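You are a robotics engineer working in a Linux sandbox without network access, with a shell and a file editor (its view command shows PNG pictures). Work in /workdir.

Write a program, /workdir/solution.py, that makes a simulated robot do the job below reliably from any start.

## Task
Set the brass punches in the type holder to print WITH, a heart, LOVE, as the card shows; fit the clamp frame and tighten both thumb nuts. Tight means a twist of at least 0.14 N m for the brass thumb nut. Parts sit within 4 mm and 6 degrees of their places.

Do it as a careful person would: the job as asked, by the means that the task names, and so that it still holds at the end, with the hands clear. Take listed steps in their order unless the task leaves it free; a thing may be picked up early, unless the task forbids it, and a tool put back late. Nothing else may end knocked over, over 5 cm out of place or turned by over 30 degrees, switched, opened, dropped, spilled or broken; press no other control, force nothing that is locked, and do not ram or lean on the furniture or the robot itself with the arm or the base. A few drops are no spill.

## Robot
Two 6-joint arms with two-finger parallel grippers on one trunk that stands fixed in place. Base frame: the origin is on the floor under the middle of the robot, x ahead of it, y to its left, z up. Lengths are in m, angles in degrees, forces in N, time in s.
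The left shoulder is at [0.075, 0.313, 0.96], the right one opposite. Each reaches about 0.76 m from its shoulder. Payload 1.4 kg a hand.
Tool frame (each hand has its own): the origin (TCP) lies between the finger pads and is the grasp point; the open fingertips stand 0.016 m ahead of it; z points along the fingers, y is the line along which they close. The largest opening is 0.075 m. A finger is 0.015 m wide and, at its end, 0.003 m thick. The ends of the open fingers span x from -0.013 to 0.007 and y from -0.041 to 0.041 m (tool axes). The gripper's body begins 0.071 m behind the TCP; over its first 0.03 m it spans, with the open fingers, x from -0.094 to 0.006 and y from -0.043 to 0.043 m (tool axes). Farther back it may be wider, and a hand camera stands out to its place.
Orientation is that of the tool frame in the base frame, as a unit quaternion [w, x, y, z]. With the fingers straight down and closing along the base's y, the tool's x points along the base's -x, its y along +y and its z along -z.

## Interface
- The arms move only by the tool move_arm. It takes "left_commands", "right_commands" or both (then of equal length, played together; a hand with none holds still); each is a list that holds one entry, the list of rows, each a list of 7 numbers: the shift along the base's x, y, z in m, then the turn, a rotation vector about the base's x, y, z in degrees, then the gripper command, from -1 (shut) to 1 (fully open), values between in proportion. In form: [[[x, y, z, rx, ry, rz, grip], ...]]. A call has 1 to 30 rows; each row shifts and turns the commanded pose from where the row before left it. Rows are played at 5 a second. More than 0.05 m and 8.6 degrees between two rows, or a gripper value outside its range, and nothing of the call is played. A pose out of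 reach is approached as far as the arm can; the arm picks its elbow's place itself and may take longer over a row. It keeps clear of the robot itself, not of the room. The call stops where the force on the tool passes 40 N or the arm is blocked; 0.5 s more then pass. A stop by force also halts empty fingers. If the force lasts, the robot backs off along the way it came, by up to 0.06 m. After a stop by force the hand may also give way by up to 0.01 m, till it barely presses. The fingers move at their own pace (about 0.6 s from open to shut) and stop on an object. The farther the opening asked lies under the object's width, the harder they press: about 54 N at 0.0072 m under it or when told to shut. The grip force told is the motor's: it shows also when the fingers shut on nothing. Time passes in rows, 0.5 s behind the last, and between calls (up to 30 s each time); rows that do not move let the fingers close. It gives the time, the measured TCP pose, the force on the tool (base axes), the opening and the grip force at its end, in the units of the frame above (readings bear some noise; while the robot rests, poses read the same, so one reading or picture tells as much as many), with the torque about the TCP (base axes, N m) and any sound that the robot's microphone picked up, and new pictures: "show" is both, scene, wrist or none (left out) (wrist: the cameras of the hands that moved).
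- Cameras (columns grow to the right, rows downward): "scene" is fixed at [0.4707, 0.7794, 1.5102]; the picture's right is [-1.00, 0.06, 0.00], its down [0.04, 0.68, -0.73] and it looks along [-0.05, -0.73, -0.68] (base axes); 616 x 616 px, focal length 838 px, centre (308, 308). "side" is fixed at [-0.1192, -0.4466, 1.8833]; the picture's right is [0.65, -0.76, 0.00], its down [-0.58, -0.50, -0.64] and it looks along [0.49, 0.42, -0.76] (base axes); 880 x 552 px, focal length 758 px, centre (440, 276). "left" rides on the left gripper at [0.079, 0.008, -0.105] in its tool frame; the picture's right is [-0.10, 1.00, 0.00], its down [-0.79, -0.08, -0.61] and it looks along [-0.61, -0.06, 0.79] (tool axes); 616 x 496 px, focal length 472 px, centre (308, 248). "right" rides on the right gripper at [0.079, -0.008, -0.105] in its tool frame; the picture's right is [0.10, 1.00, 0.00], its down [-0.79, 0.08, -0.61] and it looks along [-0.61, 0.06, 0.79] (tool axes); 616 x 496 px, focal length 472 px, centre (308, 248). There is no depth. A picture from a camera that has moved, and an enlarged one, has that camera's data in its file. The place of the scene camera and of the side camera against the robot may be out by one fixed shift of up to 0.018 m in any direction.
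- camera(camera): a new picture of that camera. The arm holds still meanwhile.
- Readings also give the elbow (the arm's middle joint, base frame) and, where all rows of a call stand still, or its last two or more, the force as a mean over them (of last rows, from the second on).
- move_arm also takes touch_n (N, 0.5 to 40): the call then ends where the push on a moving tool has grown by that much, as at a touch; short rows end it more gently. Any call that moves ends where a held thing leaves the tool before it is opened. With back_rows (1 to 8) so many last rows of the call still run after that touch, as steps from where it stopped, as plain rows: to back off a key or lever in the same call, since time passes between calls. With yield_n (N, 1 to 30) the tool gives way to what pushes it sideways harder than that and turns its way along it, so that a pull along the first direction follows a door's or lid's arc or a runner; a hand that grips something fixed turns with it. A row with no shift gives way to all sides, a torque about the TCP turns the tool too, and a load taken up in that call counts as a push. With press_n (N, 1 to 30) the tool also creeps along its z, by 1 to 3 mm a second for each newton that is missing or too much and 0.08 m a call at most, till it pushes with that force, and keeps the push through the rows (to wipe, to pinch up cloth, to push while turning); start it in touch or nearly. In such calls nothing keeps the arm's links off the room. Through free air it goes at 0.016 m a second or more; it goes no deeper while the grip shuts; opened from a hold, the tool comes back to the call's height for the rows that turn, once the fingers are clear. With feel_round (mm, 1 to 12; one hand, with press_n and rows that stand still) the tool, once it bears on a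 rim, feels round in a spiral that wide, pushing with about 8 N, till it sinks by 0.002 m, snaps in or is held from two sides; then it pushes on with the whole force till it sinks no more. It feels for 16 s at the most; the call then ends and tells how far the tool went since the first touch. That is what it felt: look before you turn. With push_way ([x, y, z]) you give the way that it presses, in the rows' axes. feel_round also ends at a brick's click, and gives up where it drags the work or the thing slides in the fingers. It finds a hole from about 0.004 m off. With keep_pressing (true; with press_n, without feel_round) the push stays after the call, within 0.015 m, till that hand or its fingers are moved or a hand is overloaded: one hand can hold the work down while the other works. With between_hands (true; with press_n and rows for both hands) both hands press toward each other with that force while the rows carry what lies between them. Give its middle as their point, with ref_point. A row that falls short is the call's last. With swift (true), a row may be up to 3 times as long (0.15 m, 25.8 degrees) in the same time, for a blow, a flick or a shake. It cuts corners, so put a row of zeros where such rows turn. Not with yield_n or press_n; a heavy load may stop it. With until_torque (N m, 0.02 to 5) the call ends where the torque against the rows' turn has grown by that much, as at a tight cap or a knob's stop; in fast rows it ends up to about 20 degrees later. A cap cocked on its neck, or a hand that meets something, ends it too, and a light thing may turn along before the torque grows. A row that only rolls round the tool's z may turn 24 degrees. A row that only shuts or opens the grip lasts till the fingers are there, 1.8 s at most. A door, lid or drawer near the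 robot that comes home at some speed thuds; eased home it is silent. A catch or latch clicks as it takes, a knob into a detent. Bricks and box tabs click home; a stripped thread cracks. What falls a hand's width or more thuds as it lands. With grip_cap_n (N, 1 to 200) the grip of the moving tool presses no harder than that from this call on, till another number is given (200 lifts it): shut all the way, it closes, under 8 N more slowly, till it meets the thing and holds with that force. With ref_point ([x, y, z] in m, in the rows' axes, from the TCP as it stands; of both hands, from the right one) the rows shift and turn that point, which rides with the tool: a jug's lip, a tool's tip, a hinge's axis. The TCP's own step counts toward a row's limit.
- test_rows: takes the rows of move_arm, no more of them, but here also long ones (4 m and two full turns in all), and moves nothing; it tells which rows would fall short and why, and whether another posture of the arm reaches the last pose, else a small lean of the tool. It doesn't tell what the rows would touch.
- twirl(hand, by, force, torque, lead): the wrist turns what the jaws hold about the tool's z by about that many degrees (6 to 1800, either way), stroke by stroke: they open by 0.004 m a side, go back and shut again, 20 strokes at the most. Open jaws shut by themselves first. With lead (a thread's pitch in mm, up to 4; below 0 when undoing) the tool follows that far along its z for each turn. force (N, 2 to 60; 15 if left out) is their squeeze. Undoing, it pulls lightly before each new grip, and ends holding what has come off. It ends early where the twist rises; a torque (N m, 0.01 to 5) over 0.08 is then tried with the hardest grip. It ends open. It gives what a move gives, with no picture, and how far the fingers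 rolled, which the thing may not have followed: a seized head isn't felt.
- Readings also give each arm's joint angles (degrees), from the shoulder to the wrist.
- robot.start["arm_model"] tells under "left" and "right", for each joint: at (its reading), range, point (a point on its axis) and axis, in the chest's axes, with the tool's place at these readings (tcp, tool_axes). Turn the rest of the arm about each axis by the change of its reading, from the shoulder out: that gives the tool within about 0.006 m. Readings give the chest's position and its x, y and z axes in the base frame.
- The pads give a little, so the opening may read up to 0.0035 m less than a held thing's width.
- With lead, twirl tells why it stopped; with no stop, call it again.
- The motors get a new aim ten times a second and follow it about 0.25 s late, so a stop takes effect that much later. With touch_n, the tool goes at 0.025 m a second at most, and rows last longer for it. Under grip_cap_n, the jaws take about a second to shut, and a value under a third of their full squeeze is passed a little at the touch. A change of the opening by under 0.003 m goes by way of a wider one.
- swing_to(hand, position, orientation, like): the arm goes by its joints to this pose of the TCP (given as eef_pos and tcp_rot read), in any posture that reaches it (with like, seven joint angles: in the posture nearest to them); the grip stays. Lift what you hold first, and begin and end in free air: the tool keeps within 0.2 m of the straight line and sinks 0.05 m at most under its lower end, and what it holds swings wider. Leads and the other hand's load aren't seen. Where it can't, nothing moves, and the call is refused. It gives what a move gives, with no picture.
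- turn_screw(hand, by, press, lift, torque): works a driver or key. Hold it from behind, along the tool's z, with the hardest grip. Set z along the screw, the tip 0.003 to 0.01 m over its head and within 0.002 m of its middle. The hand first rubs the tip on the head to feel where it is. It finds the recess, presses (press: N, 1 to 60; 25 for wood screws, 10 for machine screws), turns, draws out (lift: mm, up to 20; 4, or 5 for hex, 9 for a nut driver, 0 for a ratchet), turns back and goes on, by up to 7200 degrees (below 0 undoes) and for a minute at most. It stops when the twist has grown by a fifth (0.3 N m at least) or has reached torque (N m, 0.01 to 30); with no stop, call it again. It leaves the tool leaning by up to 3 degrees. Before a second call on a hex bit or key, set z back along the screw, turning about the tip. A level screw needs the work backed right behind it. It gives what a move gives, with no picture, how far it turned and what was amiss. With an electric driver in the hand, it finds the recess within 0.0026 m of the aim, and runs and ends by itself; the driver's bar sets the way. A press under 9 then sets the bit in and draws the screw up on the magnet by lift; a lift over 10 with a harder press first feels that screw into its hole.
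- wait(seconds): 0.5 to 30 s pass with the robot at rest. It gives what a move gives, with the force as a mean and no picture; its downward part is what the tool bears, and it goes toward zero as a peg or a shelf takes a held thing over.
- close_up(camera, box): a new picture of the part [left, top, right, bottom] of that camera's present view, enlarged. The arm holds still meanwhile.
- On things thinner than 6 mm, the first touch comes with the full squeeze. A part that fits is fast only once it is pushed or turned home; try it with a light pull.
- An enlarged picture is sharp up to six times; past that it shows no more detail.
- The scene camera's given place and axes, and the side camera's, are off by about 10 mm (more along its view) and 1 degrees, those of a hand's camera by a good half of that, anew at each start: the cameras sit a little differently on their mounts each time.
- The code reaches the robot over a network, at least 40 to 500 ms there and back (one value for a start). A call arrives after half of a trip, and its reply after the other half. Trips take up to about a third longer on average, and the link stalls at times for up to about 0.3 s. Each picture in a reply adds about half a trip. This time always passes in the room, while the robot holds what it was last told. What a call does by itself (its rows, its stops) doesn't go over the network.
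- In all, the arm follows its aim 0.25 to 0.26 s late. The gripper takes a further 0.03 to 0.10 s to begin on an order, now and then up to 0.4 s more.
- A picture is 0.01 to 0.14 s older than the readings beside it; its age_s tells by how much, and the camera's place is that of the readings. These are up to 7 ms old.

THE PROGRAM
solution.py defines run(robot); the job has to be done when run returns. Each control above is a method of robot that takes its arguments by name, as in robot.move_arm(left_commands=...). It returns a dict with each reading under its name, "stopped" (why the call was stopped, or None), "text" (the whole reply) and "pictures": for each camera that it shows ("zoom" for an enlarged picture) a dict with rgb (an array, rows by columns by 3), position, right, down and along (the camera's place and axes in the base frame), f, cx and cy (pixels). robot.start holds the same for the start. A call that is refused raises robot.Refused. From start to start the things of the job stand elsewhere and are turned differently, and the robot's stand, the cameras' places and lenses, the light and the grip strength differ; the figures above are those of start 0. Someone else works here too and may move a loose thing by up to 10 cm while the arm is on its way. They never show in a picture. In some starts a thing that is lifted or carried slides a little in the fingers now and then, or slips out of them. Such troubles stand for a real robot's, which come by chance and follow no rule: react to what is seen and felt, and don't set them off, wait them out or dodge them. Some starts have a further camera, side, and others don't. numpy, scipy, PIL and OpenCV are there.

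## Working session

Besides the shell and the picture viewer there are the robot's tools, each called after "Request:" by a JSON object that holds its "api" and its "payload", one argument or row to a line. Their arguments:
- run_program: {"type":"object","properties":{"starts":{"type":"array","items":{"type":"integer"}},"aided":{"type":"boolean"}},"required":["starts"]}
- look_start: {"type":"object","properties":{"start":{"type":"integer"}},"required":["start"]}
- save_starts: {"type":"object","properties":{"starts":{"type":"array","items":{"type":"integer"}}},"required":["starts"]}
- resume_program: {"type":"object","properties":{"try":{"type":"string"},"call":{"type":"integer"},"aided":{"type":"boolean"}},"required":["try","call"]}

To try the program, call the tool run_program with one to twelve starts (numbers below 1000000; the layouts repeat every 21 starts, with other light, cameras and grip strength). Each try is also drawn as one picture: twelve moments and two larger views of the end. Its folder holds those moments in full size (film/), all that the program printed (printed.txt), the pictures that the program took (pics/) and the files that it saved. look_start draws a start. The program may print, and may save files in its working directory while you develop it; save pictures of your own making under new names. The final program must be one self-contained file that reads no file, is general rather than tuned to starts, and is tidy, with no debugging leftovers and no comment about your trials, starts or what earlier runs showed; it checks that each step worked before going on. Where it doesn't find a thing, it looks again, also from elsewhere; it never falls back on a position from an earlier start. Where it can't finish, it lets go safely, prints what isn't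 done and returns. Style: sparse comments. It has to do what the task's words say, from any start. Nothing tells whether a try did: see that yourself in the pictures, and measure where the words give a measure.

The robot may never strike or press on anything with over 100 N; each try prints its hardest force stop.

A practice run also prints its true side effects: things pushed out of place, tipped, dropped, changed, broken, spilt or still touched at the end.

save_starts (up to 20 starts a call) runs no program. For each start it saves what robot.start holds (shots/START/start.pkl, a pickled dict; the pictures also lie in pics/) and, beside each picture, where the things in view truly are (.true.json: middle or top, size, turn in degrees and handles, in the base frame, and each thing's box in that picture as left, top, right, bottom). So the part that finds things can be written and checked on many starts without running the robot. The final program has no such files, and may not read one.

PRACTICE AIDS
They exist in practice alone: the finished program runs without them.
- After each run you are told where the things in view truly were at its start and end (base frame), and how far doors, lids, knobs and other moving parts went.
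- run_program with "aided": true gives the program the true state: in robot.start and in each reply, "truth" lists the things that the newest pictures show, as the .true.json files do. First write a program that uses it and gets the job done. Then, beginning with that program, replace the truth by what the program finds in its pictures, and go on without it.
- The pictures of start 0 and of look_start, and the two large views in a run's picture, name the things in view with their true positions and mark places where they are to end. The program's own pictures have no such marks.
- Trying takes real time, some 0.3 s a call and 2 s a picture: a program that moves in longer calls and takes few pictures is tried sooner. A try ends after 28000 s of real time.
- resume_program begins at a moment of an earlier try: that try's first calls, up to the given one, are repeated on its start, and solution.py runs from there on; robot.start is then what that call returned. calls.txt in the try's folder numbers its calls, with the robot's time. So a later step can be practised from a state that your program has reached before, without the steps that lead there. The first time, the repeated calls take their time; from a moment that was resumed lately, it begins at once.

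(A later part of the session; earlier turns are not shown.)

```bash
cd /workdir && cat src/a_geom.py src/b_shapes.py
```

```text
"""Sets the punches of WITH (heart) LOVE in the type holder, fits the clamp frame and tightens both nuts."""
import collections
import contextlib
import functools

import cv2
import numpy as np
from scipy.spatial import ConvexHull
from scipy.spatial.transform import Rotation

A = np.array
norm = np.linalg.norm
X, Y, Z = np.eye(3)
MM = 1e-3
TABLE = 0.76


# ---------------------------------------------------------------- poses

def unit(v):
    return v / (norm(v, axis=-1, keepdims=True) + 1e-12)


def rot(v):
    return Rotation.from_rotvec(np.array(v, float), degrees=True).as_matrix()


def rotvec(R):
    return Rotation.from_matrix(R[..., :3, :3]).as_rotvec(degrees=True)


def pose(p=(0, 0, 0), R=np.eye(3)):
    p, R = np.asarray(p, float), np.asarray(R, float)
    T = np.zeros(np.broadcast_shapes(p.shape[:-1], R.shape[:-2]) + (4, 4))
    T[..., :3, :3], T[..., :3, 3], T[..., 3, 3] = R, p, 1
    return T


def turn(axis, angle):
    return pose(R=rot(np.multiply.outer(angle, axis)))


def shift(x=0.0, y=0.0, z=0.0):
    return pose([x, y, z])


def flat(x, y, yaw=0.0, z=TABLE):
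    return shift(x, y, z) @ turn(Z, yaw)


def place(T):
    return T[..., :3, 3]


def apply(T, P):
    return P @ np.swapaxes(T[..., :3, :3], -1, -2) + (T[..., None, :3, 3] if T.ndim > 2 else T[:3, 3])


def about(p, T):
    return pose(p) @ T @ pose(-p)


def heading(v):
    return np.degrees(np.arctan2(v[..., 1], v[..., 0]))


def tilt(T):
    return np.degrees(np.arccos(np.clip(T[..., 2, 2], -1, 1)))


def nudged(T, twist):
    return pose(place(T) + twist[:3], rot(np.degrees(twist[3:])) @ T[:3, :3])


def between(T0, T1):
    return np.r_[place(T1) - place(T0), np.radians(rotvec(T1[:3, :3] @ T0[:3, :3].T))]


def grid(*axes):
    return np.stack(np.meshgrid(*axes, indexing="ij"), -1).reshape(-1, len(axes))


inv = np.linalg.inv


# ---------------------------------------------------------------- arm kinematics

SHOULDER = {"left": A([0.06, 0.3, 0.96]), "right": A([0.06, -0.3, 0.96])}
UPPER_ARM, FOREARM, WRIST, HAND, HAND_OFFSET, ELBOW_BEND = 0.264, 0.2522, 0.0737, 0.1666, 0.044, 13.76
JOINT_LOW = A([-120, -60, ELBOW_BEND + 11, -88, -88, -118])
JOINT_HIGH = A([120, 118, 170, 88, 88, 118])
DOWN = turn(Y, 180)


def joints(side, T):
    x, z = T[..., :3, 0], T[..., :3, 2]
    w = place(T) - HAND * z - HAND_OFFSET * x - SHOULDER[side]
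    out = unit(w * [1, 1, 0])
    pitch = np.arctan2((z * out).sum(-1), z[..., 2]) % (2 * np.pi)
    r, h = (w * out).sum(-1) - 0.02 - WRIST * np.sin(pitch), w[..., 2] - WRIST * np.cos(pitch)
    elbow = np.arccos(np.clip((r * r + h * h - UPPER_ARM ** 2 - FOREARM ** 2) / (2 * UPPER_ARM * FOREARM), -1, 1))
    lift = np.arctan2(r, h) - np.arctan2(FOREARM * np.sin(elbow), UPPER_ARM + FOREARM * np.cos(elbow))
    elbow = elbow + np.radians(ELBOW_BEND)
    x0 = out * np.cos(pitch)[..., None] - Z * np.sin(pitch)[..., None]
    swing = np.arcsin(np.clip((z * np.cross(Z, out)).sum(-1), -1, 1))
    roll = np.arctan2((np.cross(x0, x) * z).sum(-1), (x0 * x).sum(-1))
    return np.degrees(np.stack([np.radians(heading(w)), lift, elbow, pitch - lift - elbow, swing, roll], -1))


def chain(side, q):
    """Points on the six joint axes, those axes, and the tool's pose."""
    out, across = rot(q[0] * Z)[:, :2].T
    way = lambda a: rot(a * across)[:, 2]
    pitch = q[1:4].sum()
    links = [SHOULDER[side], 0.02 * out, UPPER_ARM * way(q[1]), FOREARM * way(q[1] + q[2] - ELBOW_BEND),
             WRIST * way(pitch), 0 * Z]
    points = np.cumsum(links, 0)
    z = rot(-q[4] * way(pitch + 90)) @ way(pitch)
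    x = rot(q[5] * z) @ way(pitch + 90)
    tool = pose(points[-1] + HAND * z + HAND_OFFSET * x, np.c_[x, np.cross(z, x), z])
    return points, A([Z, across, across, across, -way(pitch + 90), z]), tool


def tool_at(p, yaw=0.0, lean=0.0):
    return pose(p) @ turn(Z, yaw) @ turn(Y, -lean) @ DOWN


# ---------------------------------------------------------------- shapes (given in mm)

def path(points):
    points = np.asarray(points, float)
    return np.stack([points[:-1], points[1:]], 1)


def loop(points):
    return path(np.r_[points, points[:1]])


def rim(a, b, z):
    return loop([(-a, -b, z), (a, -b, z), (a, b, z), (-a, b, z)])


def slab(a, b, low, high):
    return grid([-a, a], [-b, b], [low, high])


def uprights(a, b, low, high):
    return slab(a, b, low, high).reshape(4, 2, 3)


def block(a, b, low, high):
    return np.r_[rim(a, b, low), rim(a, b, high), uprights(a, b, low, high)]


def circle(x, radius, z, count=16):
    angles = np.arange(count) * 2 * np.pi / count
    return np.c_[x + radius * np.cos(angles), radius * np.sin(angles), np.full(count, z)]


def drum(x, radius, low, high):
    return np.r_[circle(x, radius, low, 10), circle(x, radius, high, 10)]


def dotted(lines, step):
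    """Points along the lines, each with the piece of line that it stands for."""
    counts = np.maximum(1, (norm(lines[:, 1] - lines[:, 0], axis=1) / step).round().astype(int))
    pieces = np.repeat((lines[:, 1] - lines[:, 0]) / counts[:, None], counts, 0)
    along = np.concatenate([np.arange(n) + 0.5 for n in counts])
    return (np.repeat(lines[:, 0], counts, 0) + along[:, None] * pieces) * MM, pieces * MM


class Shape:
    """Convex solids and their looks: edges, drums (x, radius, low, high), and patches that have or lack a colour."""

    def __init__(self, solids, lines=(), step=1.0, drums=(), colour=None, patches=None, glyph=None, rough=0.05,
                 trust=0.3, kind=None):
        self.kind, self.solids = kind or self, [np.asarray(s, float) * MM for s in solids]
        self.corners = np.concatenate(self.solids)
        self.middle = (self.corners.min(0) + self.corners.max(0)) / 2
        self.radius = norm(self.corners - self.middle, axis=1).max()
        self.grain, self.trust = min(self.radius / 3, 0.012), trust
        faces = [np.unique(ConvexHull(s).equations.round(6), axis=0) for s in self.solids]
        self.hull = ConvexHull(self.corners).equations
        self.planes = A([np.resize(f, (max(map(len, faces)), 4)) for f in faces])
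        self.drums, self.colour, self.glyph, self.rough = drums, colour, glyph, rough * MM
        self.patches = [(np.asarray(p) * MM, sign) for p, sign in patches or [(s, 1) for s in solids]]
        if len(lines):
            self.dots = dotted(np.concatenate(lines), step)
        if glyph:
            self.glyph_dots = dotted(np.concatenate([loop(np.c_[g, np.full(len(g), 24)]) for g in glyph]), step)

    def distance(self, P):
        return (P @ self.planes[..., :3].reshape(-1, 3).T + self.planes[..., 3].ravel()).reshape(
            P.shape[:-1] + self.planes.shape[:2]).max(-1).min(-1)

    def hides(self, P, eye, margin=-1e-4):
        at_point = self.planes[..., :3] @ P.T + self.planes[..., 3:] - margin
        slope = (self.planes[..., :3] @ eye + self.planes[..., 3] - margin)[..., None] - at_point
        cross = -at_point / np.where(abs(slope) < 1e-9, 1e-9, slope)
        enter, leave = np.where(slope < 0, cross, 0).max(1), np.where(slope < 0, 1, cross).min(1)
        return (enter < leave).any(0)

    def faces(self, eye):
        return self.glyph is not None and unit(eye - 0.024 * Z)[2] > 0.3

    def coat(self, eye, pixels, size):
        image = np.zeros(size, np.float32)
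        for points, sign in self.patches + ([(self.solids[1][1::2], 0)] if self.faces(eye) else []):
            hull = cv2.convexHull((np.clip(pixels(points), -2e3, 2e3) * 8).astype(np.int32))
            cv2.fillConvexPoly(image, hull, sign, shift=3)
        return image

    def edges(self, eye, letter=True):
        """Edge points in sight of the eye, their pieces, and whether the pale side is known to be on their left."""
        parts = [self.dots]
        for x, radius, low, high in self.drums:
            angles = np.radians(heading(eye - x * MM * X) + np.linspace(-90, 90, 9))
            foot = np.c_[x + radius * np.cos(angles), radius * np.sin(angles), np.full(9, low)]
            parts.append(dotted(path(np.r_[foot[:1] + (high - low) * Z, foot, foot[-1:] + (high - low) * Z]), 1.0))
        plain = sum(len(p) for p, _ in parts)
        if letter and self.faces(eye):
            parts.append(self.glyph_dots)
        P, pieces = map(np.concatenate, zip(*parts))
        seen = ~self.hides(P, eye)
        return P[seen], pieces[seen], (np.arange(len(P)) >= plain)[seen]


def outline_of(text, mirrored=False):
    points = A(text.split(), float).reshape(-1, 2) / 10
    return np.r_[points, (points * [-1, 1])[points[:, 0] > 0][::-1]] if mirrored else points


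def punch(width, outer, *holes):
    a = width / 2
    glyph = [g if (cv2.contourArea(np.float32(g), True) > 0) == (g is outer) else g[::-1] for g in (outer, *holes)]
    shoulder = path([(-a, 9, 6), (-a, 13, 6), (a, 13, 6), (a, 9, 6), (-a, 9, 6)])
    return Shape([slab(a, 13, 0, 6), slab(a, 9, 0, 22)],
                 [rim(a, 13, 0), uprights(a, 13, 0, 6), shoulder, shoulder * [1, -1, 1], uprights(a, 9, 6, 22),
                  rim(a, 9, 22)], colour="brass", glyph=glyph)


PUNCHES = {
    "W": punch(21.5, outline_of("0 44 11 44 40 -31 66 57 59 57 59 71 104 71 104 57 90 57 52 -71 29 -71 0 6", True)),
    "I": punch(9, outline_of("32 71 32 57 12 57 12 -57 32 -57 32 -71", True)),
    "T": punch(14, outline_of("61 71 61 32 45 32 45 49 12 49 12 -57 30 -57 30 -71", True)),
    "H": punch(16.5, outline_of("39 11 39 57 28 57 28 71 74 71 74 57 63 57 63 -57 74 -57 74 -71 28 -71 28 -57 "
                                "39 -57 39 -11", True)),
    "heart": punch(15.8, outline_of("0 40 12 53 33 60 52 53 63 39 66 24 58 2 13 -41 0 -60", True)),
    "L": punch(12, outline_of("54 71 54 57 44 57 44 -57 54 -57 54 -71 -51 -71 -51 -32 -35 -32 -35 -49 19 -49 "
                              "19 57 8 57 8 71")),
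    "O": punch(17.5, circle(0, 1, 0, 24)[:, :2] * [7.5, 7.2], circle(0, 1, 0, 24)[:, :2] * [4.9, 5.1]),
    "V": punch(15, outline_of("0 -34 31 57 26 57 26 71 71 71 71 57 57 57 12 -71", True)),
    "E": punch(13, outline_of("24 -11 -30 -11 -30 11 24 11 24 49 -40 49 -40 32 -56 32 -56 71 59 71 59 57 48 57 "
                              "48 -57 59 -57 59 -71 -56 -71 -56 -32 -40 -32 -40 -49 24 -49")),
    "F": punch(11.3, outline_of("13 -11 -21 -11 -21 11 13 11 13 49 -32 49 -32 32 -48 32 -48 71 48 71 48 57 37 57 "
                                "37 -57 48 -57 48 -71 2 -71 2 -57 13 -57")),
    "A": punch(18, outline_of("10 71 72 -57 87 -57 87 -71 44 -71 44 -57 47 -57 36 -35", True),
               outline_of("0 43 26 -13", True)),
    "N": punch(19.5, outline_of("-90 71 -44 71 -44 57 -56 57 -56 -41 52 71 77 71 77 -57 90 -57 90 -71 44 -71 44 -57 "
                                "56 -57 56 41 -52 -71 -77 -71 -77 57 -90 57")),
}
ROW = ["W", "I", "T", "H", "heart", "L", "O", "V", "E"]
STUD, POCKET_END, POCKET_SIDE = 100.2, 68.5, 13.35
POCKET_FLOOR, HOLDER_TOP, FRAME_SEAT, NUT_SEAT, STUD_TOP = 9.8, 15.4, 15.8, 19.8, 29.5


def walls(a, b, inner_a, inner_b, low, high):
    return [grid(x, y, [low, high]) for s in (-1, 1)
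            for x, y in (([-a, a], [s * inner_b, s * b]), ([s * inner_a, s * a], [-b, b]))]


def on_card(a, low, high, side=-1):
    return A([(x, side * 42.5 * (1 - t) + 8.2 * t, 109 * t) for x, t in ((-a, low), (a, low), (a, high), (-a, high))])


def holder_shape(row=(), clamped=False, kind=None):
    """The holder: empty, with a row of (punch, seat), or also with the frame on."""
    solids = [slab(113, 24, 0, POCKET_FLOOR), *walls(113, 24, POCKET_END, POCKET_SIDE, 0, HOLDER_TOP),
              *[drum(x, 3, 0, STUD_TOP) for x in (-STUD, STUD)]]
    lines = [block(113, 24, 0, HOLDER_TOP), *[loop(circle(x, 1.9, STUD_TOP, 10)) for x in (-STUD, STUD)]]
    lines += [loop(apply(seat, np.c_[g, np.full(len(g), 24)] * MM) / MM) for shape, seat in row for g in shape.glyph]
    patches = [(slab(123, 36, 0, HOLDER_TOP), -1), (slab(113, 24, 0, HOLDER_TOP), 1)]
    if row:
        solids += [slab(67, 13, 0, POCKET_FLOOR + 6), slab(67, 9, 0, POCKET_FLOOR + 22)]
        patches.append((slab(69, 13, HOLDER_TOP, POCKET_FLOOR + 24), 0))
    else:
        lines.append(block(POCKET_END, POCKET_SIDE, POCKET_FLOOR, HOLDER_TOP))
    if clamped:
        solids += walls(113, 22, 70.5, 10.2, FRAME_SEAT, NUT_SEAT)
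        lines += [rim(113, 22, NUT_SEAT), rim(70.5, 10.2, NUT_SEAT)]
        patches = [(slab(123, 36, 0, HOLDER_TOP), -1), (slab(113, 24, 0, STUD_TOP + 5), 0)]
    drums = [(x, 3, HOLDER_TOP, STUD_TOP - 1.4) for x in (-STUD, STUD)]
    return Shape(solids, lines, 1.5, drums, "steel", patches, rough=0.25 if row else 0.05, trust=0.03, kind=kind)


HOLDER = holder_shape()
FRAME_BODY = walls(113, 22, 70.5, 10.2, 0, 4)
FRAME_LINES = [block(113, 22, 0, 4), block(70.5, 10.2, 0, 4), *[loop(circle(x, 3.7, 4)) for x in (-STUD, STUD)]]
FRAME = Shape(FRAME_BODY, FRAME_LINES, 1.5, (), "wood", [(slab(113, 22, 4, 4), -1), (slab(70, 10, 4, 4), 1)],
              trust=0.03)
STRAY_FRAME = Shape(FRAME_BODY, FRAME_LINES, 1.5, (), "wood", [(slab(113, 22, 4, 4), -1), (slab(72, 12, 4, 4), 0)],
                    trust=0.03, kind=FRAME)
FULL_ROW = Shape([slab(69, 13, HOLDER_TOP, POCKET_FLOOR + 6), slab(69, 9, HOLDER_TOP, POCKET_FLOOR + 24)])
REST = Shape([slab(90, 24, 0, 3.5), *[slab(7, 24, 0, 12) + x * X for x in (-74, 74)]])
NUT = Shape([drum(0, 6.5, 0, 11), drum(0, 10.9, 2, 11)], [loop(circle(0, 10.82, 11, 32)), loop(circle(0, 3.2, 11))],
            1.0, [(0, 10.82, 2, 11)], "brass", rough=0.25, trust=0.1)
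BOARD = Shape([slab(82, 90, 0, 11)], [block(82, 90, 0, 11)], 3.0,
              colour="wood", patches=[(slab(97, 105, 0, 11), -1), (slab(82, 90, 0, 11), 1)])
CARD_PANELS = [on_card(75, 0, 1), on_card(68, 0.125, 0.347), on_card(68, 0.382, 0.526), on_card(41, 0.19, 0.278)]
CARD = Shape([np.r_[on_card(75, 0, 1), on_card(75, 0, 1, 1)]],
             [loop(panel) for panel in CARD_PANELS], 2.0, (), "plain", list(zip(CARD_PANELS, (1, 0, -1, -1))),
             rough=0.5, trust=0.01)
FINGER = [(16, -4.5, 2.9), (-12, -31, 7.9), (-49, -76, 25), (-64, -90, 25)]


@functools.lru_cache(None)
def gripper(opening):
    """The hand at an opening in mm; its edges are the outline of the fingertips."""
    half, solids, lines, skin = opening / 2, [], [], []
    for side in (A([1, 1, 1]), A([1, -1, 1])):
        cuts = A([grid([x, 6], [half, half + thick], [z]) for z, x, thick in FINGER]) * side
        solids += [np.r_[a, b] for a, b in zip(cuts, cuts[1:])]
        lines += [path(A(p) * side) for p in ([(6, half + 7.7, -11), (6, half + 2.9, 15.3)],
                                              [(5.5, half, 16), (-4.5, half, 16), (-21, half, -2.3)])]
        for a, b, count, step in zip(cuts, cuts[1:], (8, 4, 2), (4.0, 10.0, 16.0)):
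            skin += [dotted(loop(c[[0, 1, 3, 2]]), step)[0] for c in np.linspace(a, b, count)]
        skin.append(cuts[0] * MM)
    body, camera = grid([-94, 8], [-43, 43], [-61, -170]), grid([62, 96], [-24, 24], [-87, -125])
    skin += [MM * grid(*np.linspace(box[0], box[-1], 5).T) for box in (body, camera)]
    shape = Shape(solids + [np.maximum(body, -100)], lines, 0.7)
    shape.skin = np.concatenate(skin)
    return shape


def width_of(shape):
    return np.ptp(shape.corners[:, 0])
```

```bash
cd /workdir && cat src/c_view.py src/d_map.py
```

```text
# ---------------------------------------------------------------- pictures

def sample(image, uv, border=cv2.BORDER_REPLICATE):
    uv = uv.astype(np.float32)
    return cv2.remap(image, uv[..., 0], uv[..., 1], cv2.INTER_LINEAR, borderMode=border)


def blur(image, sigma):
    return cv2.GaussianBlur(image, (0, 0), sigma)


def ramp(value, low, high):
    return np.clip((value - low) / (high - low), 0, 1)


def table_white(rgb):
    pixels = rgb[::3, ::3].reshape(-1, 3).astype(np.float32)
    pale = pixels[np.ptp(pixels, axis=1) <= np.maximum(0.35 * pixels.max(1), np.ptp(pixels, axis=1).min())]
    return np.median(pale[pale.sum(1) >= np.percentile(pale.sum(1), 85)], 0) + 1


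def camera_of(picture):
    u, _, vt = np.linalg.svd(np.c_[picture["right"], picture["down"], picture["along"]])
    return pose(picture["position"], u @ vt)


class Thing:
    def __init__(self, shape, T, floor=TABLE):
        self.shape, self.T, self.floor, self.named, self.moves = shape, T, floor, False, 0

    @property
    def middle(self):
        return apply(self.T, self.shape.middle)

    def distance(self, P):
        return self.shape.distance(apply(inv(self.T), P))


class Lens:
    """A camera's pose and optics, and the known things that may stand in its way."""

    def __init__(self, picture):
        self.camera, self.hand, self.things = camera_of(picture), None, []
        self.f, self.centre = picture["f"], A([picture["cx"], picture["cy"]]) - 0.5
        self.size = A(np.shape(picture["rgb"])[1::-1])

    @property
    def eye(self):
        return place(self.camera)

    def project(self, P):
        d = (P - self.eye) @ self.camera[:3, :3]
        return self.centre + self.f * d[..., :2] / np.maximum(d[..., 2:], 1e-3)

    def on_plane(self, uv, z):
        ray = np.concatenate([(uv - self.centre) / self.f, np.ones(uv.shape[:-1] + (1,))], -1) @ self.camera[:3, :3].T
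        return self.eye + ray * (z - self.eye[2]) / np.minimum(ray[..., 2:], -1e-3)

    def scale(self, p):
        return self.f / norm(p - self.eye, axis=-1)

    def inside(self, P, border=3):
        uv = self.project(P)
        return ((uv > border) & (uv < self.size - 1 - border)).all(-1)

    def shows(self, P, but=None):
        seen = self.inside(P)
        for thing in self.things + [self.hand] * bool(self.hand):
            gap = norm(np.cross(unit(P - self.eye), thing.middle - self.eye), axis=-1).min(initial=1)
            if thing is not but and gap < thing.shape.radius:
                back = inv(thing.T)
                margin = 8e-4 if thing is self.hand else -3e-4
                seen &= ~thing.shape.hides(apply(back, P), apply(back, self.eye), margin)
        return seen

    def share(self, thing):
        """How much of a thing is in sight; a letter that shows whole counts for most of its punch."""
        P, _, letter = thing.shape.edges(apply(inv(thing.T), self.eye))
        seen = self.shows(apply(thing.T, P), thing)
        return max(seen.mean(), 0.8 * seen[letter].sum() / max(letter.sum(), 1))


class View(Lens):
    def __init__(self, picture, white):
        super().__init__(picture)
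        smooth = blur(np.asarray(picture["rgb"], np.float32), 0.7)
        self.lab = cv2.cvtColor(smooth / 255, cv2.COLOR_RGB2Lab)
        r, g, b = np.moveaxis(smooth / np.float32(white) + 0.02, 2, 0)
        strength, hue = 1 - b / r, (g - b) / np.maximum(r - b, 0.02)
        self.light = (r + g) / 2
        self.brass = np.maximum(ramp(strength, 0.36, 0.5) * ramp(hue, 0.52, 0.6),
                                ramp(strength, 0.74, 0.82) * ramp(hue, 0.38, 0.46))
        self.wood = ramp((1.8 * r - 3 * g + 1.2 * b) / r, 0.1, 0.2) * ramp(strength, 0.12, 0.2)
        self.plain = ramp(abs(strength), 0.25, 0.18) * ramp(self.light, 0.5, 0.62)
        self.steel = ramp(strength, 0.2, 0.12) * ramp(self.light, 0.7, 0.55)
        self.mask = np.ones_like(self.light)

    def outline(self, things, margin=0):
        image = np.zeros_like(self.light)
        for corners in (apply(thing.T, solid) for thing in things for solid in thing.shape.solids):
            cv2.fillConvexPoly(image, cv2.convexHull(np.int32(np.clip(self.project(corners), -9e3, 9e3))), 1)
        return cv2.dilate(image, np.ones((2 * margin + 1,) * 2))

    def brass_spots(self, known=()):
        """Places where brass shows that none of the known things accounts for, the largest first."""
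        rest = self.brass * self.mask * (1 - self.outline(known, int(0.003 * self.f / (self.eye[2] - TABLE))))
        found = cv2.morphologyEx((rest > 0.6).astype(np.uint8), cv2.MORPH_OPEN, np.ones((2, 2)))
        _, _, stats, middles = cv2.connectedComponentsWithStats(found)
        spots = self.on_plane(middles[1:], TABLE + 0.012)
        areas = stats[1:, 4] / self.scale(spots) ** 2
        near = (abs(spots[:, 0] - 0.5) < 0.32) & (abs(spots[:, 1]) < 0.65)
        return [spots[k] for k in np.argsort(-areas) if near[k] and 50e-6 < areas[k] < 4000e-6]


def search(view, guesses, centre, radius, cell):
    """Slides each (shape, pose) over the level plane round the centre; gives (score, shape, pose), best first."""
    half = int(1.5 * max(shape.radius for shape, _ in guesses) / cell) + 2
    free = int(radius / cell)
    steps = np.arange(-half - free, half + free + 1) * cell
    uv = view.project(centre + np.dstack([*np.meshgrid(steps, steps), np.zeros((len(steps),) * 2)]))
    softness = max(0.3, 0.5 * cell * view.scale(centre))
    lab = blur(sample(blur(view.lab, softness), uv), 0.6)
    gx, gy = np.gradient(lab, axis=1), np.gradient(lab, axis=0)
    field = np.dstack([(gx * gx - gy * gy).sum(2), (2 * gx * gy).sum(2)]) / ((gx * gx + gy * gy).sum(2)[..., None] + 5)
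    valid = sample(view.mask, uv, cv2.BORDER_CONSTANT)[..., None]
    tint = sample(blur(getattr(view, guesses[0][0].colour), softness), uv) - 0.5
    image = np.float32(np.dstack([blur(field * valid, 0.7), tint]) * valid)
    cells = lambda P: (view.on_plane(view.project(P), centre[2]) - centre)[:, :2] / cell + half
    results = []
    for shape, T in guesses:
        eye = apply(inv(T), view.eye)
        P, pieces, _ = shape.edges(eye, letter=False)
        at = cells(apply(T, P))
        d = cells(apply(T, P + pieces)) - at
        template = np.zeros((2 * half + 1,) * 2 + (3,), np.float32)
        u, v = np.clip(at.round().astype(int), 0, 2 * half).T
        across = np.c_[d[:, 1] ** 2 - d[:, 0] ** 2, -2 * d[:, 0] * d[:, 1], 0 * u]
        np.add.at(template, (v, u), across / (norm(d, axis=1)[:, None] + 1e-9))
        template[..., 2] = shape.coat(eye, lambda P: cells(apply(T, P)), template.shape[:2]) * cell / shape.grain
        match = cv2.matchTemplate(image, template, cv2.TM_CCORR)
        _, score, _, (u, v) = cv2.minMaxLoc(match)
        results.append((score * cell, shape, shift((u - free) * cell, (v - free) * cell) @ T))
    return sorted(results, key=lambda r: -r[0])


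def nearest_edges(view, uv, across, pale_left, reach):
    """For each point, the offset in pixels to the likeliest edge across it, and how clear that edge is."""
    steps = np.arange(-reach - 2, reach + 3)
    along = across[:, ::-1] * [-1, 1]
    profile = sum(sample(view.lab, uv[:, None] + steps[:, None] * across[:, None] + k * along[:, None])
                  for k in (-1.5, 0, 1.5)) / 3
    change = (profile[:, 2:] - profile[:, :-2]) / 2
    size = norm(change, axis=2) * ~(pale_left[:, None] & (change[..., 0] < 0))
    before, peak, after = size[:, :-2], size[:, 1:-1], size[:, 2:]
    merit = (peak >= before) * (peak > after) * peak / (peak + 2.5) * np.exp(-(steps[2:-2] / (0.85 * reach)) ** 2)
    best = np.arange(len(uv)), merit.argmax(1)
    a, b, c = before[best], peak[best], after[best]
    offset = steps[2:-2][best[1]] + np.clip(0.5 * (a - c) / np.minimum(a - 2 * b + c, -1e-6), -0.5, 0.5)
    return offset, (merit[best] > 0) * b * b / (b * b + 1.5 ** 2)


FREE = np.repeat([0.05, 0.6], 3)


class Fit(Thing):
    """A shape fitted to the edges in a view, with the measures of how well it fits."""

    def __init__(self, view, shape, T, reach=0.002, but=None, letter=True, freedom=FREE, axes=np.eye(3)):
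        super().__init__(shape, T)
        self.support = self.length = self.share = self.tint = self.letter = self.score = 0.0
        scale = view.scale(self.middle)
        first = max(4.0, reach * scale)
        tether = np.kron(np.eye(2), axes) / freedom
        prior, trust = tether @ tether.T, shape.trust / (0.7 + 900 / scale) ** 2
        damping = np.diag(trust * np.repeat([1e4, 30], 3))
        for pixels in np.geomspace(first, 3, 3 + int(np.log2(first))).round().astype(int):
            P, pieces, pale_left = shape.edges(apply(inv(self.T), view.eye), letter)
            seen = view.shows(apply(self.T, P), but)
            if seen.sum() < 15:
                return
            P, pieces, pale_left = P[seen], pieces[seen], pale_left[seen]
            uv = view.project(apply(self.T, P))
            d = view.project(apply(self.T, P + pieces)) - uv
            across = unit(d[:, ::-1] * [1, -1])
            offset, clear = nearest_edges(view, uv, across, pale_left, pixels)
            aim = uv + offset[:, None] * across
            for _ in range(3):
                points = apply(self.T, P)
                miss = ((aim - view.project(points)) * across).sum(1)
                c = (points - view.eye) @ view.camera[:3, :3]
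                pull = np.c_[across, -(across * c[:, :2]).sum(1) / c[:, 2]] * view.f / c[:, 2:] @ view.camera[:3, :3].T
                J = np.c_[pull, np.cross(points - place(self.T), pull)]
                weight = trust * clear / (1 + (miss / max(0.7, 0.2 * pixels)) ** 2) ** 2
                normal = J.T @ (J * weight[:, None])
                force = J.T @ (weight * miss) + prior @ between(self.T, T)
                self.T = nudged(self.T, np.linalg.solve(normal + prior + damping, force))
        hit, lengths = clear * (abs(miss) < 1 + shape.rough * scale), norm(d, axis=1) / scale
        self.length, self.share = hit @ lengths, seen.mean()
        self.support = self.length / lengths.sum()
        self.score = (hit - 0.35) @ lengths
        sight = self.middle - view.eye
        depth = np.r_[sight * min(0.015, 0.0008 * norm(sight) / shape.radius), 0, 0, 0]
        self.covariance = inv(normal + np.diag([1e2] * 3 + [4] * 3)) + np.outer(depth, depth)
        if shape.colour:
            self.weigh_colour(view, but, letter)

    def weigh_colour(self, view, but, letter):
        eye = apply(inv(self.T), view.eye)
        if letter and self.shape.faces(eye):
            self.letter = read_letter(view, self, but)[0]
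        coat = self.shape.coat(eye, lambda P: view.project(apply(self.T, P)), view.mask.shape) * view.mask
        agreement = coat * (getattr(view, self.shape.colour) - 0.5)
        self.tint = 0.5 + min([agreement[part].mean() for part in (coat > 0, coat < 0) if part.any()], default=-0.5)
        self.score += agreement.sum() / view.scale(self.middle) ** 2 / self.shape.grain + 0.15 * self.letter ** 3


def read_letter(view, thing, but=None, slack=(0, 0)):
    """Correlation of a punch's face, as seen, with its letter, and the pose within the slack that gives it."""
    cell, shape = 3e-4, thing.shape
    half = A([width_of(shape) / 2 / cell - 1, 0.0082 / cell]).astype(int)
    face = lambda a, b: np.dstack(np.meshgrid(np.arange(-a, a + 1) * cell, np.arange(-b, b + 1) * cell, 0.024))
    seen = np.float32(sample(view.light, view.project(apply(thing.T, face(*half + slack)))))
    P = face(*half)
    letter = np.zeros(P.shape[:2], np.float32)
    cv2.fillPoly(letter, [np.int32(16 * (g * MM / cell + half)) for g in shape.glyph], 1, shift=4)
    sight = P - apply(inv(thing.T), view.eye)
    use = (abs((P - sight * 0.002 / sight[..., 2:])[..., :2]) < (half + [0, 2]) * cell).all(-1) | (letter > 0)
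    use &= view.shows(apply(thing.T, P.reshape(-1, 3)), but).reshape(use.shape)
    if use.mean() < 0.4:
        return 0.0, thing.T
    letter = blur(letter, max(1.0, 1 / (cell * view.scale(thing.middle))))
    match = cv2.matchTemplate(seen, letter, cv2.TM_CCOEFF_NORMED, mask=np.float32(use))
    _, best, _, at = cv2.minMaxLoc(np.nan_to_num(match, posinf=0))
    return best, thing.T @ shift(*(A(at) - slack) * cell)


def by_letter(view, shape, T, but):
    return [read_letter(view, Thing(shape, T), but, (14, 8))[1]] if shape.faces(apply(inv(T), view.eye)) else []


def resting(shape, R, at):
    """The shape, so turned, with its lowest corner on the table and its middle over a place."""
    return pose([*(at - R @ shape.middle)[:2], TABLE - (shape.corners @ R.T)[:, 2].min()], R)


def punch_guesses(at, tilts, turns):
    return [(PUNCHES[k], resting(PUNCHES[k], rot(yaw * Z) @ rot(t), at))
            for k in "ILTHNW" for t in tilts for yaw in range(0, turns, 10)]


def best_of(fits):
    return max(fits, key=lambda f: f.score)


def polished(view, fit, but=None):
    if fit.letter < 0.7 or fit.support > 0.8:
        return fit
    rocked = [fit.T @ shift(z=0.024) @ turn(axis, 9) @ shift(z=-0.024) for axis in (X, -X, Y, -Y)]
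    return best_of([fit] + [Fit(view, fit.shape, T, but=but) for T in rocked])


def name_punch(view, fit):
    """Tries the letters, and so the widths, on a fitted punch."""
    if fit.shape.faces(apply(inv(fit.T), view.eye)):
        options = [(*read_letter(view, Thing(shape, fit.T @ turn(Z, flip)), slack=(14, 5)), shape)
                   for shape in PUNCHES.values() for flip in (0, 180)]
    else:
        options = [(-abs(width_of(shape) - width_of(fit.shape)), fit.T, shape) for shape in PUNCHES.values()]
    options.sort(key=lambda o: -o[0])
    return polished(view, best_of(Fit(view, shape, T, 0.0012) for _, T, shape in options[:5]))


def believable(fit):
    return (fit.letter > 0.85 and fit.support > 0.45) or (fit.support > 0.62 and fit.tint > 0.7 and fit.share > 0.6)


def recognise(view, at, radius=0.02):
    """The nut or punch that shows best near a place."""
    best = Fit(view, *search(view, [(NUT, resting(NUT, np.eye(3), at))], at, radius, MM)[0][1:])
    stages = (([0 * X], 180), ([90 * Y, 104 * X, 32 * X, 32 * Y], 360),
              ([23 * (X + Y), 23 * (X - Y), 60 * X, 60 * Y], 360))
    for tilts, turns in stages:
        if believable(best) and best.support > 0.62 and (best.shape is NUT or best.letter > 0.88 or tilt(best.T) > 75):
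            break
        found = search(view, punch_guesses(at, tilts, turns), at, radius, MM)[:14]
        fits = sorted((Fit(view, shape, T, letter=False) for _, shape, T in found), key=lambda f: -f.score)
        best = best_of([best] + [name_punch(view, fit) for fit in fits[:2]])
    return best


def refit(view, shape, poses, radius, but, freedom):
    """The best fit of a shape within a radius of some poses that share a place."""
    cell = np.clip(radius / 40, MM, 3 * MM)
    found = search(view, [(shape, T) for T in poses], apply(poses[0], shape.middle), radius, cell)
    starts = [pose(view.eye + (place(T) - view.eye) * k, T[:3, :3]) for _, _, T in found[:2 + 2 * (radius > 0.05)]
              for k in ((0.97, 1, 1.03) if freedom[2] > 0.007 and shape.radius > 0.05 else (1,))]
    starts += poses[:1] + by_letter(view, shape, poses[0], but)
    return best_of(Fit(view, shape, T, 2 * cell, but, freedom=freedom) for T in starts)


def find_fingers(view, opening):
    """Fits the dark fingertips in a view whose camera is given in the tool's frame."""
    shape = gripper(opening)
    P, pieces = shape.dots
    across = unit(np.cross(P - view.eye, pieces)) * np.sign(P[:, 1:2]) * 0.0012
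    offsets = grid(*[np.arange(-0.0165, 0.017, 0.0015)] * 3)
    shade = blur(np.sqrt(view.light), 1.5)
    outside, inside = (sample(shade, view.project(offsets[:, None] + (P + k * across)[::2])) for k in (1, -1))
    best = offsets[(outside - inside).mean(1).argmax()]
    return Fit(view, shape, pose(best), freedom=np.repeat([0.05, 0.008], 3))


# ---------------------------------------------------------------- where the hands and the things truly are

def gravity(points, axes, tool):
    """Rough torque of the arm's own weight on each joint; its sign also decides on which side a gear's play lies."""
    middles = np.r_[(points[:4] + points[1:5]) / 2, [points[4], points[4] + 0.09 * tool[:3, 2]]]
    weights = A([0, 12, 10, 4, 4, 6.0])
    torque = A([np.cross(weights[j:] @ (middles[j:] - points[j]), -Z) @ axes[j] for j in range(6)])
    return torque + 0.2 * np.tanh(torque / 0.03)


OFFSET, SAG, PLAY, TIP_SHIFT, CAMERA_TURN, FOOT, STRETCH = np.split(np.arange(32), [6, 12, 18, 21, 24, 30])
BACKLASH, JITTER = A([0.125, 0.04, 0.01, 0.015, 0.04, 0.02]), np.radians([0.1, 0.07, 0.07, 0.1, 0.12, 0.12])


class Map:
    """A Kalman filter over the errors of the arms and of the scene camera, and over the poses of the things."""
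    FIRST, ERRORS = {"left": 0, "right": 32, "scene": 64}, 70

    def __init__(self):
        mean, spread = np.zeros((2, 32))
        mean[SAG], mean[STRETCH], mean[FOOT] = A([0, 0.8, 0, 6, 6, 0]) * MM, 2 * MM, [0, 0, 0, 0, -0.008, 0]
        spread[OFFSET], spread[SAG] = np.radians([1, 0.6, 0.6, 2.5, 2.5, 2.5]), A([0, 0.5, 0.8, 2.5, 2.5, 0]) * MM
        spread[PLAY], spread[TIP_SHIFT], spread[CAMERA_TURN], spread[STRETCH] = JITTER, 0.8 * MM, 0.005, 2 * MM
        spread[FOOT] = [0.009, 0.009, 0.005, 0.012, 0.012, 0]
        self.P = np.diag(np.r_[spread, spread, np.repeat([0.015, 0.017], 3)] ** 2)
        self.errors, self.things = np.r_[mean, mean, np.zeros(6)], []
        self.slack = {side: np.zeros(6) for side in SHOULDER}

    def of(self, camera):
        return self.errors[self.FIRST[camera]:][:32]

    def slot(self, thing):
        return self.ERRORS + 6 * self.things.index(thing) + np.arange(6)

    def tool(self, side, read, slack=None):
        """The true pose of a hand for its reading."""
        e, q = self.of(side), joints(side, read)
        points, axes, nominal = chain(side, q)
        q += np.degrees(e[OFFSET] + e[SAG] * gravity(points, axes, nominal) + e[PLAY])
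        bent = pose(e[STRETCH] @ unit(points[2:4] - points[1:3])) @ chain(
            side, q + (self.slack[side] if slack is None else slack))[2]
        return about(SHOULDER[side], nudged(np.eye(4), e[FOOT])) @ bent @ inv(nominal) @ read @ shift(*e[TIP_SHIFT])

    def reach(self, side, T):
        """Degrees left to the nearest joint limit; below zero the pose is out of reach."""
        e = self.of(side)
        q = joints(side, about(SHOULDER[side], nudged(np.eye(4), -e[FOOT])) @ T) - np.degrees(e[OFFSET])
        return np.minimum(q - JOINT_LOW, JOINT_HIGH - q).min(-1)

    def reading_for(self, side, T, now):
        """The reading at which a hand will truly be at a pose, once the gears have taken up their backlash."""
        read, slack = T, self.slack[side]
        for k in range(4):
            if k == 3:
                slack = np.clip(slack - 8 * (joints(side, read) - joints(side, now)), -BACKLASH, BACKLASH)
            read = read @ inv(self.tool(side, read, slack)) @ T
        return read

    def moved(self, side, turns):
        self.slack[side] = np.clip(self.slack[side] - turns, -BACKLASH, BACKLASH)
        keep, k = np.exp(-0.05 - abs(turns).max() / 12), self.FIRST[side] + PLAY
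        self.errors[k] *= keep
        self.P[k] *= keep
        self.P[:, k] *= keep
        self.P[k, k] += (1 - keep ** 2) * JITTER ** 2

    def gradient(self, view, thing, known=True):
        """How the errors would show in the thing's pose, as the view gives it."""
        H, p, first = np.zeros((6, len(self.P))), place(thing.T), self.FIRST[view.name]
        screws = lambda points, axes: np.c_[np.cross(axes, p - points), axes].T
        slides = np.eye(6, 3)
        if view.name == "scene":
            H[:, first:first + 6] = np.c_[slides, screws(view.eye, np.eye(3))]
        else:
            points, axes, tool = chain(view.name, joints(view.name, view.hand.T))
            S = screws(points, axes)
            H[:, first:first + 32] = np.c_[
                S, S * gravity(points, axes, tool), S, slides @ tool[:3, :3], screws(place(tool), tool[:3, :3].T),
                slides, screws(points[0], np.eye(3)), slides @ unit(points[2:4] - points[1:3]).T]
        if known:
            H[:, self.slot(thing)] = -np.eye(6)
        return H

    def freedom(self, view, T, level):
        """How far a large thing may seem off its pose in a view."""
        H = self.gradient(view, Thing(None, T), known=False)
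        rise, lean = (0.0007, 0.005) if level else (0.012, 0.1)
        return np.sqrt(np.diag(H @ self.P @ H.T)) + [0.05, 0.05, rise, lean, lean, 0.2]

    def doubt(self, view, thing):
        H = self.gradient(view, thing)[:3]
        return np.sqrt(np.trace(H @ self.P @ H.T))

    def update(self, H, miss, noise, gate=np.inf):
        S = H @ self.P @ H.T + noise
        if miss @ np.linalg.solve(S, miss) > gate:
            return False
        K = np.linalg.solve(S, H @ self.P).T
        step, keep = K @ miss, np.eye(len(self.P)) - K @ H
        self.P = keep @ self.P @ keep.T + K @ noise @ K.T
        self.errors += step[:self.ERRORS]
        for thing, twist in zip(self.things, step[self.ERRORS:].reshape(-1, 6)):
            thing.T = nudged(thing.T, twist)
        return True

    def remove(self, thing):
        if thing in self.things:
            self.P = np.delete(np.delete(self.P, self.slot(thing), 0), self.slot(thing), 1)
            self.things.remove(thing)

    def put(self, thing, T, spread=0.003):
        self.remove(thing)
        thing.T = T
        self.things.append(thing)
        self.P = np.pad(self.P, (0, 6))
        self.loosen(thing, np.repeat([spread, 20 * spread], 3))

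    def loosen(self, thing, spread):
        self.P[self.slot(thing), self.slot(thing)] += np.square(spread)

    def observe(self, view, thing, fit):
        if not (thing in self.things and self.update(self.gradient(view, thing), between(fit.T, thing.T),
                                                     fit.covariance, 25)):
            self.put(thing, fit.T, 0.05)
            self.update(self.gradient(view, thing), np.zeros(6), fit.covariance)

    def settle(self, thing, floor, gate=14):
        """Uses that the thing lies on one of its faces at that height, if so it seems."""
        faces = thing.shape.hull
        face = faces[(faces[:, :3] @ thing.T[2, :3]).argmin()]
        down = thing.T[:3, :3] @ face[:3]
        H = np.zeros((3, len(self.P)))
        H[:, self.slot(thing)[2:5]] = np.eye(3)
        miss = np.r_[floor - face[3] - thing.T[2, 3], np.cross(down, -Z)[:2]]
        return self.update(H, miss, np.diag([3e-4, 4e-3, 4e-3]) ** 2, gate)
```

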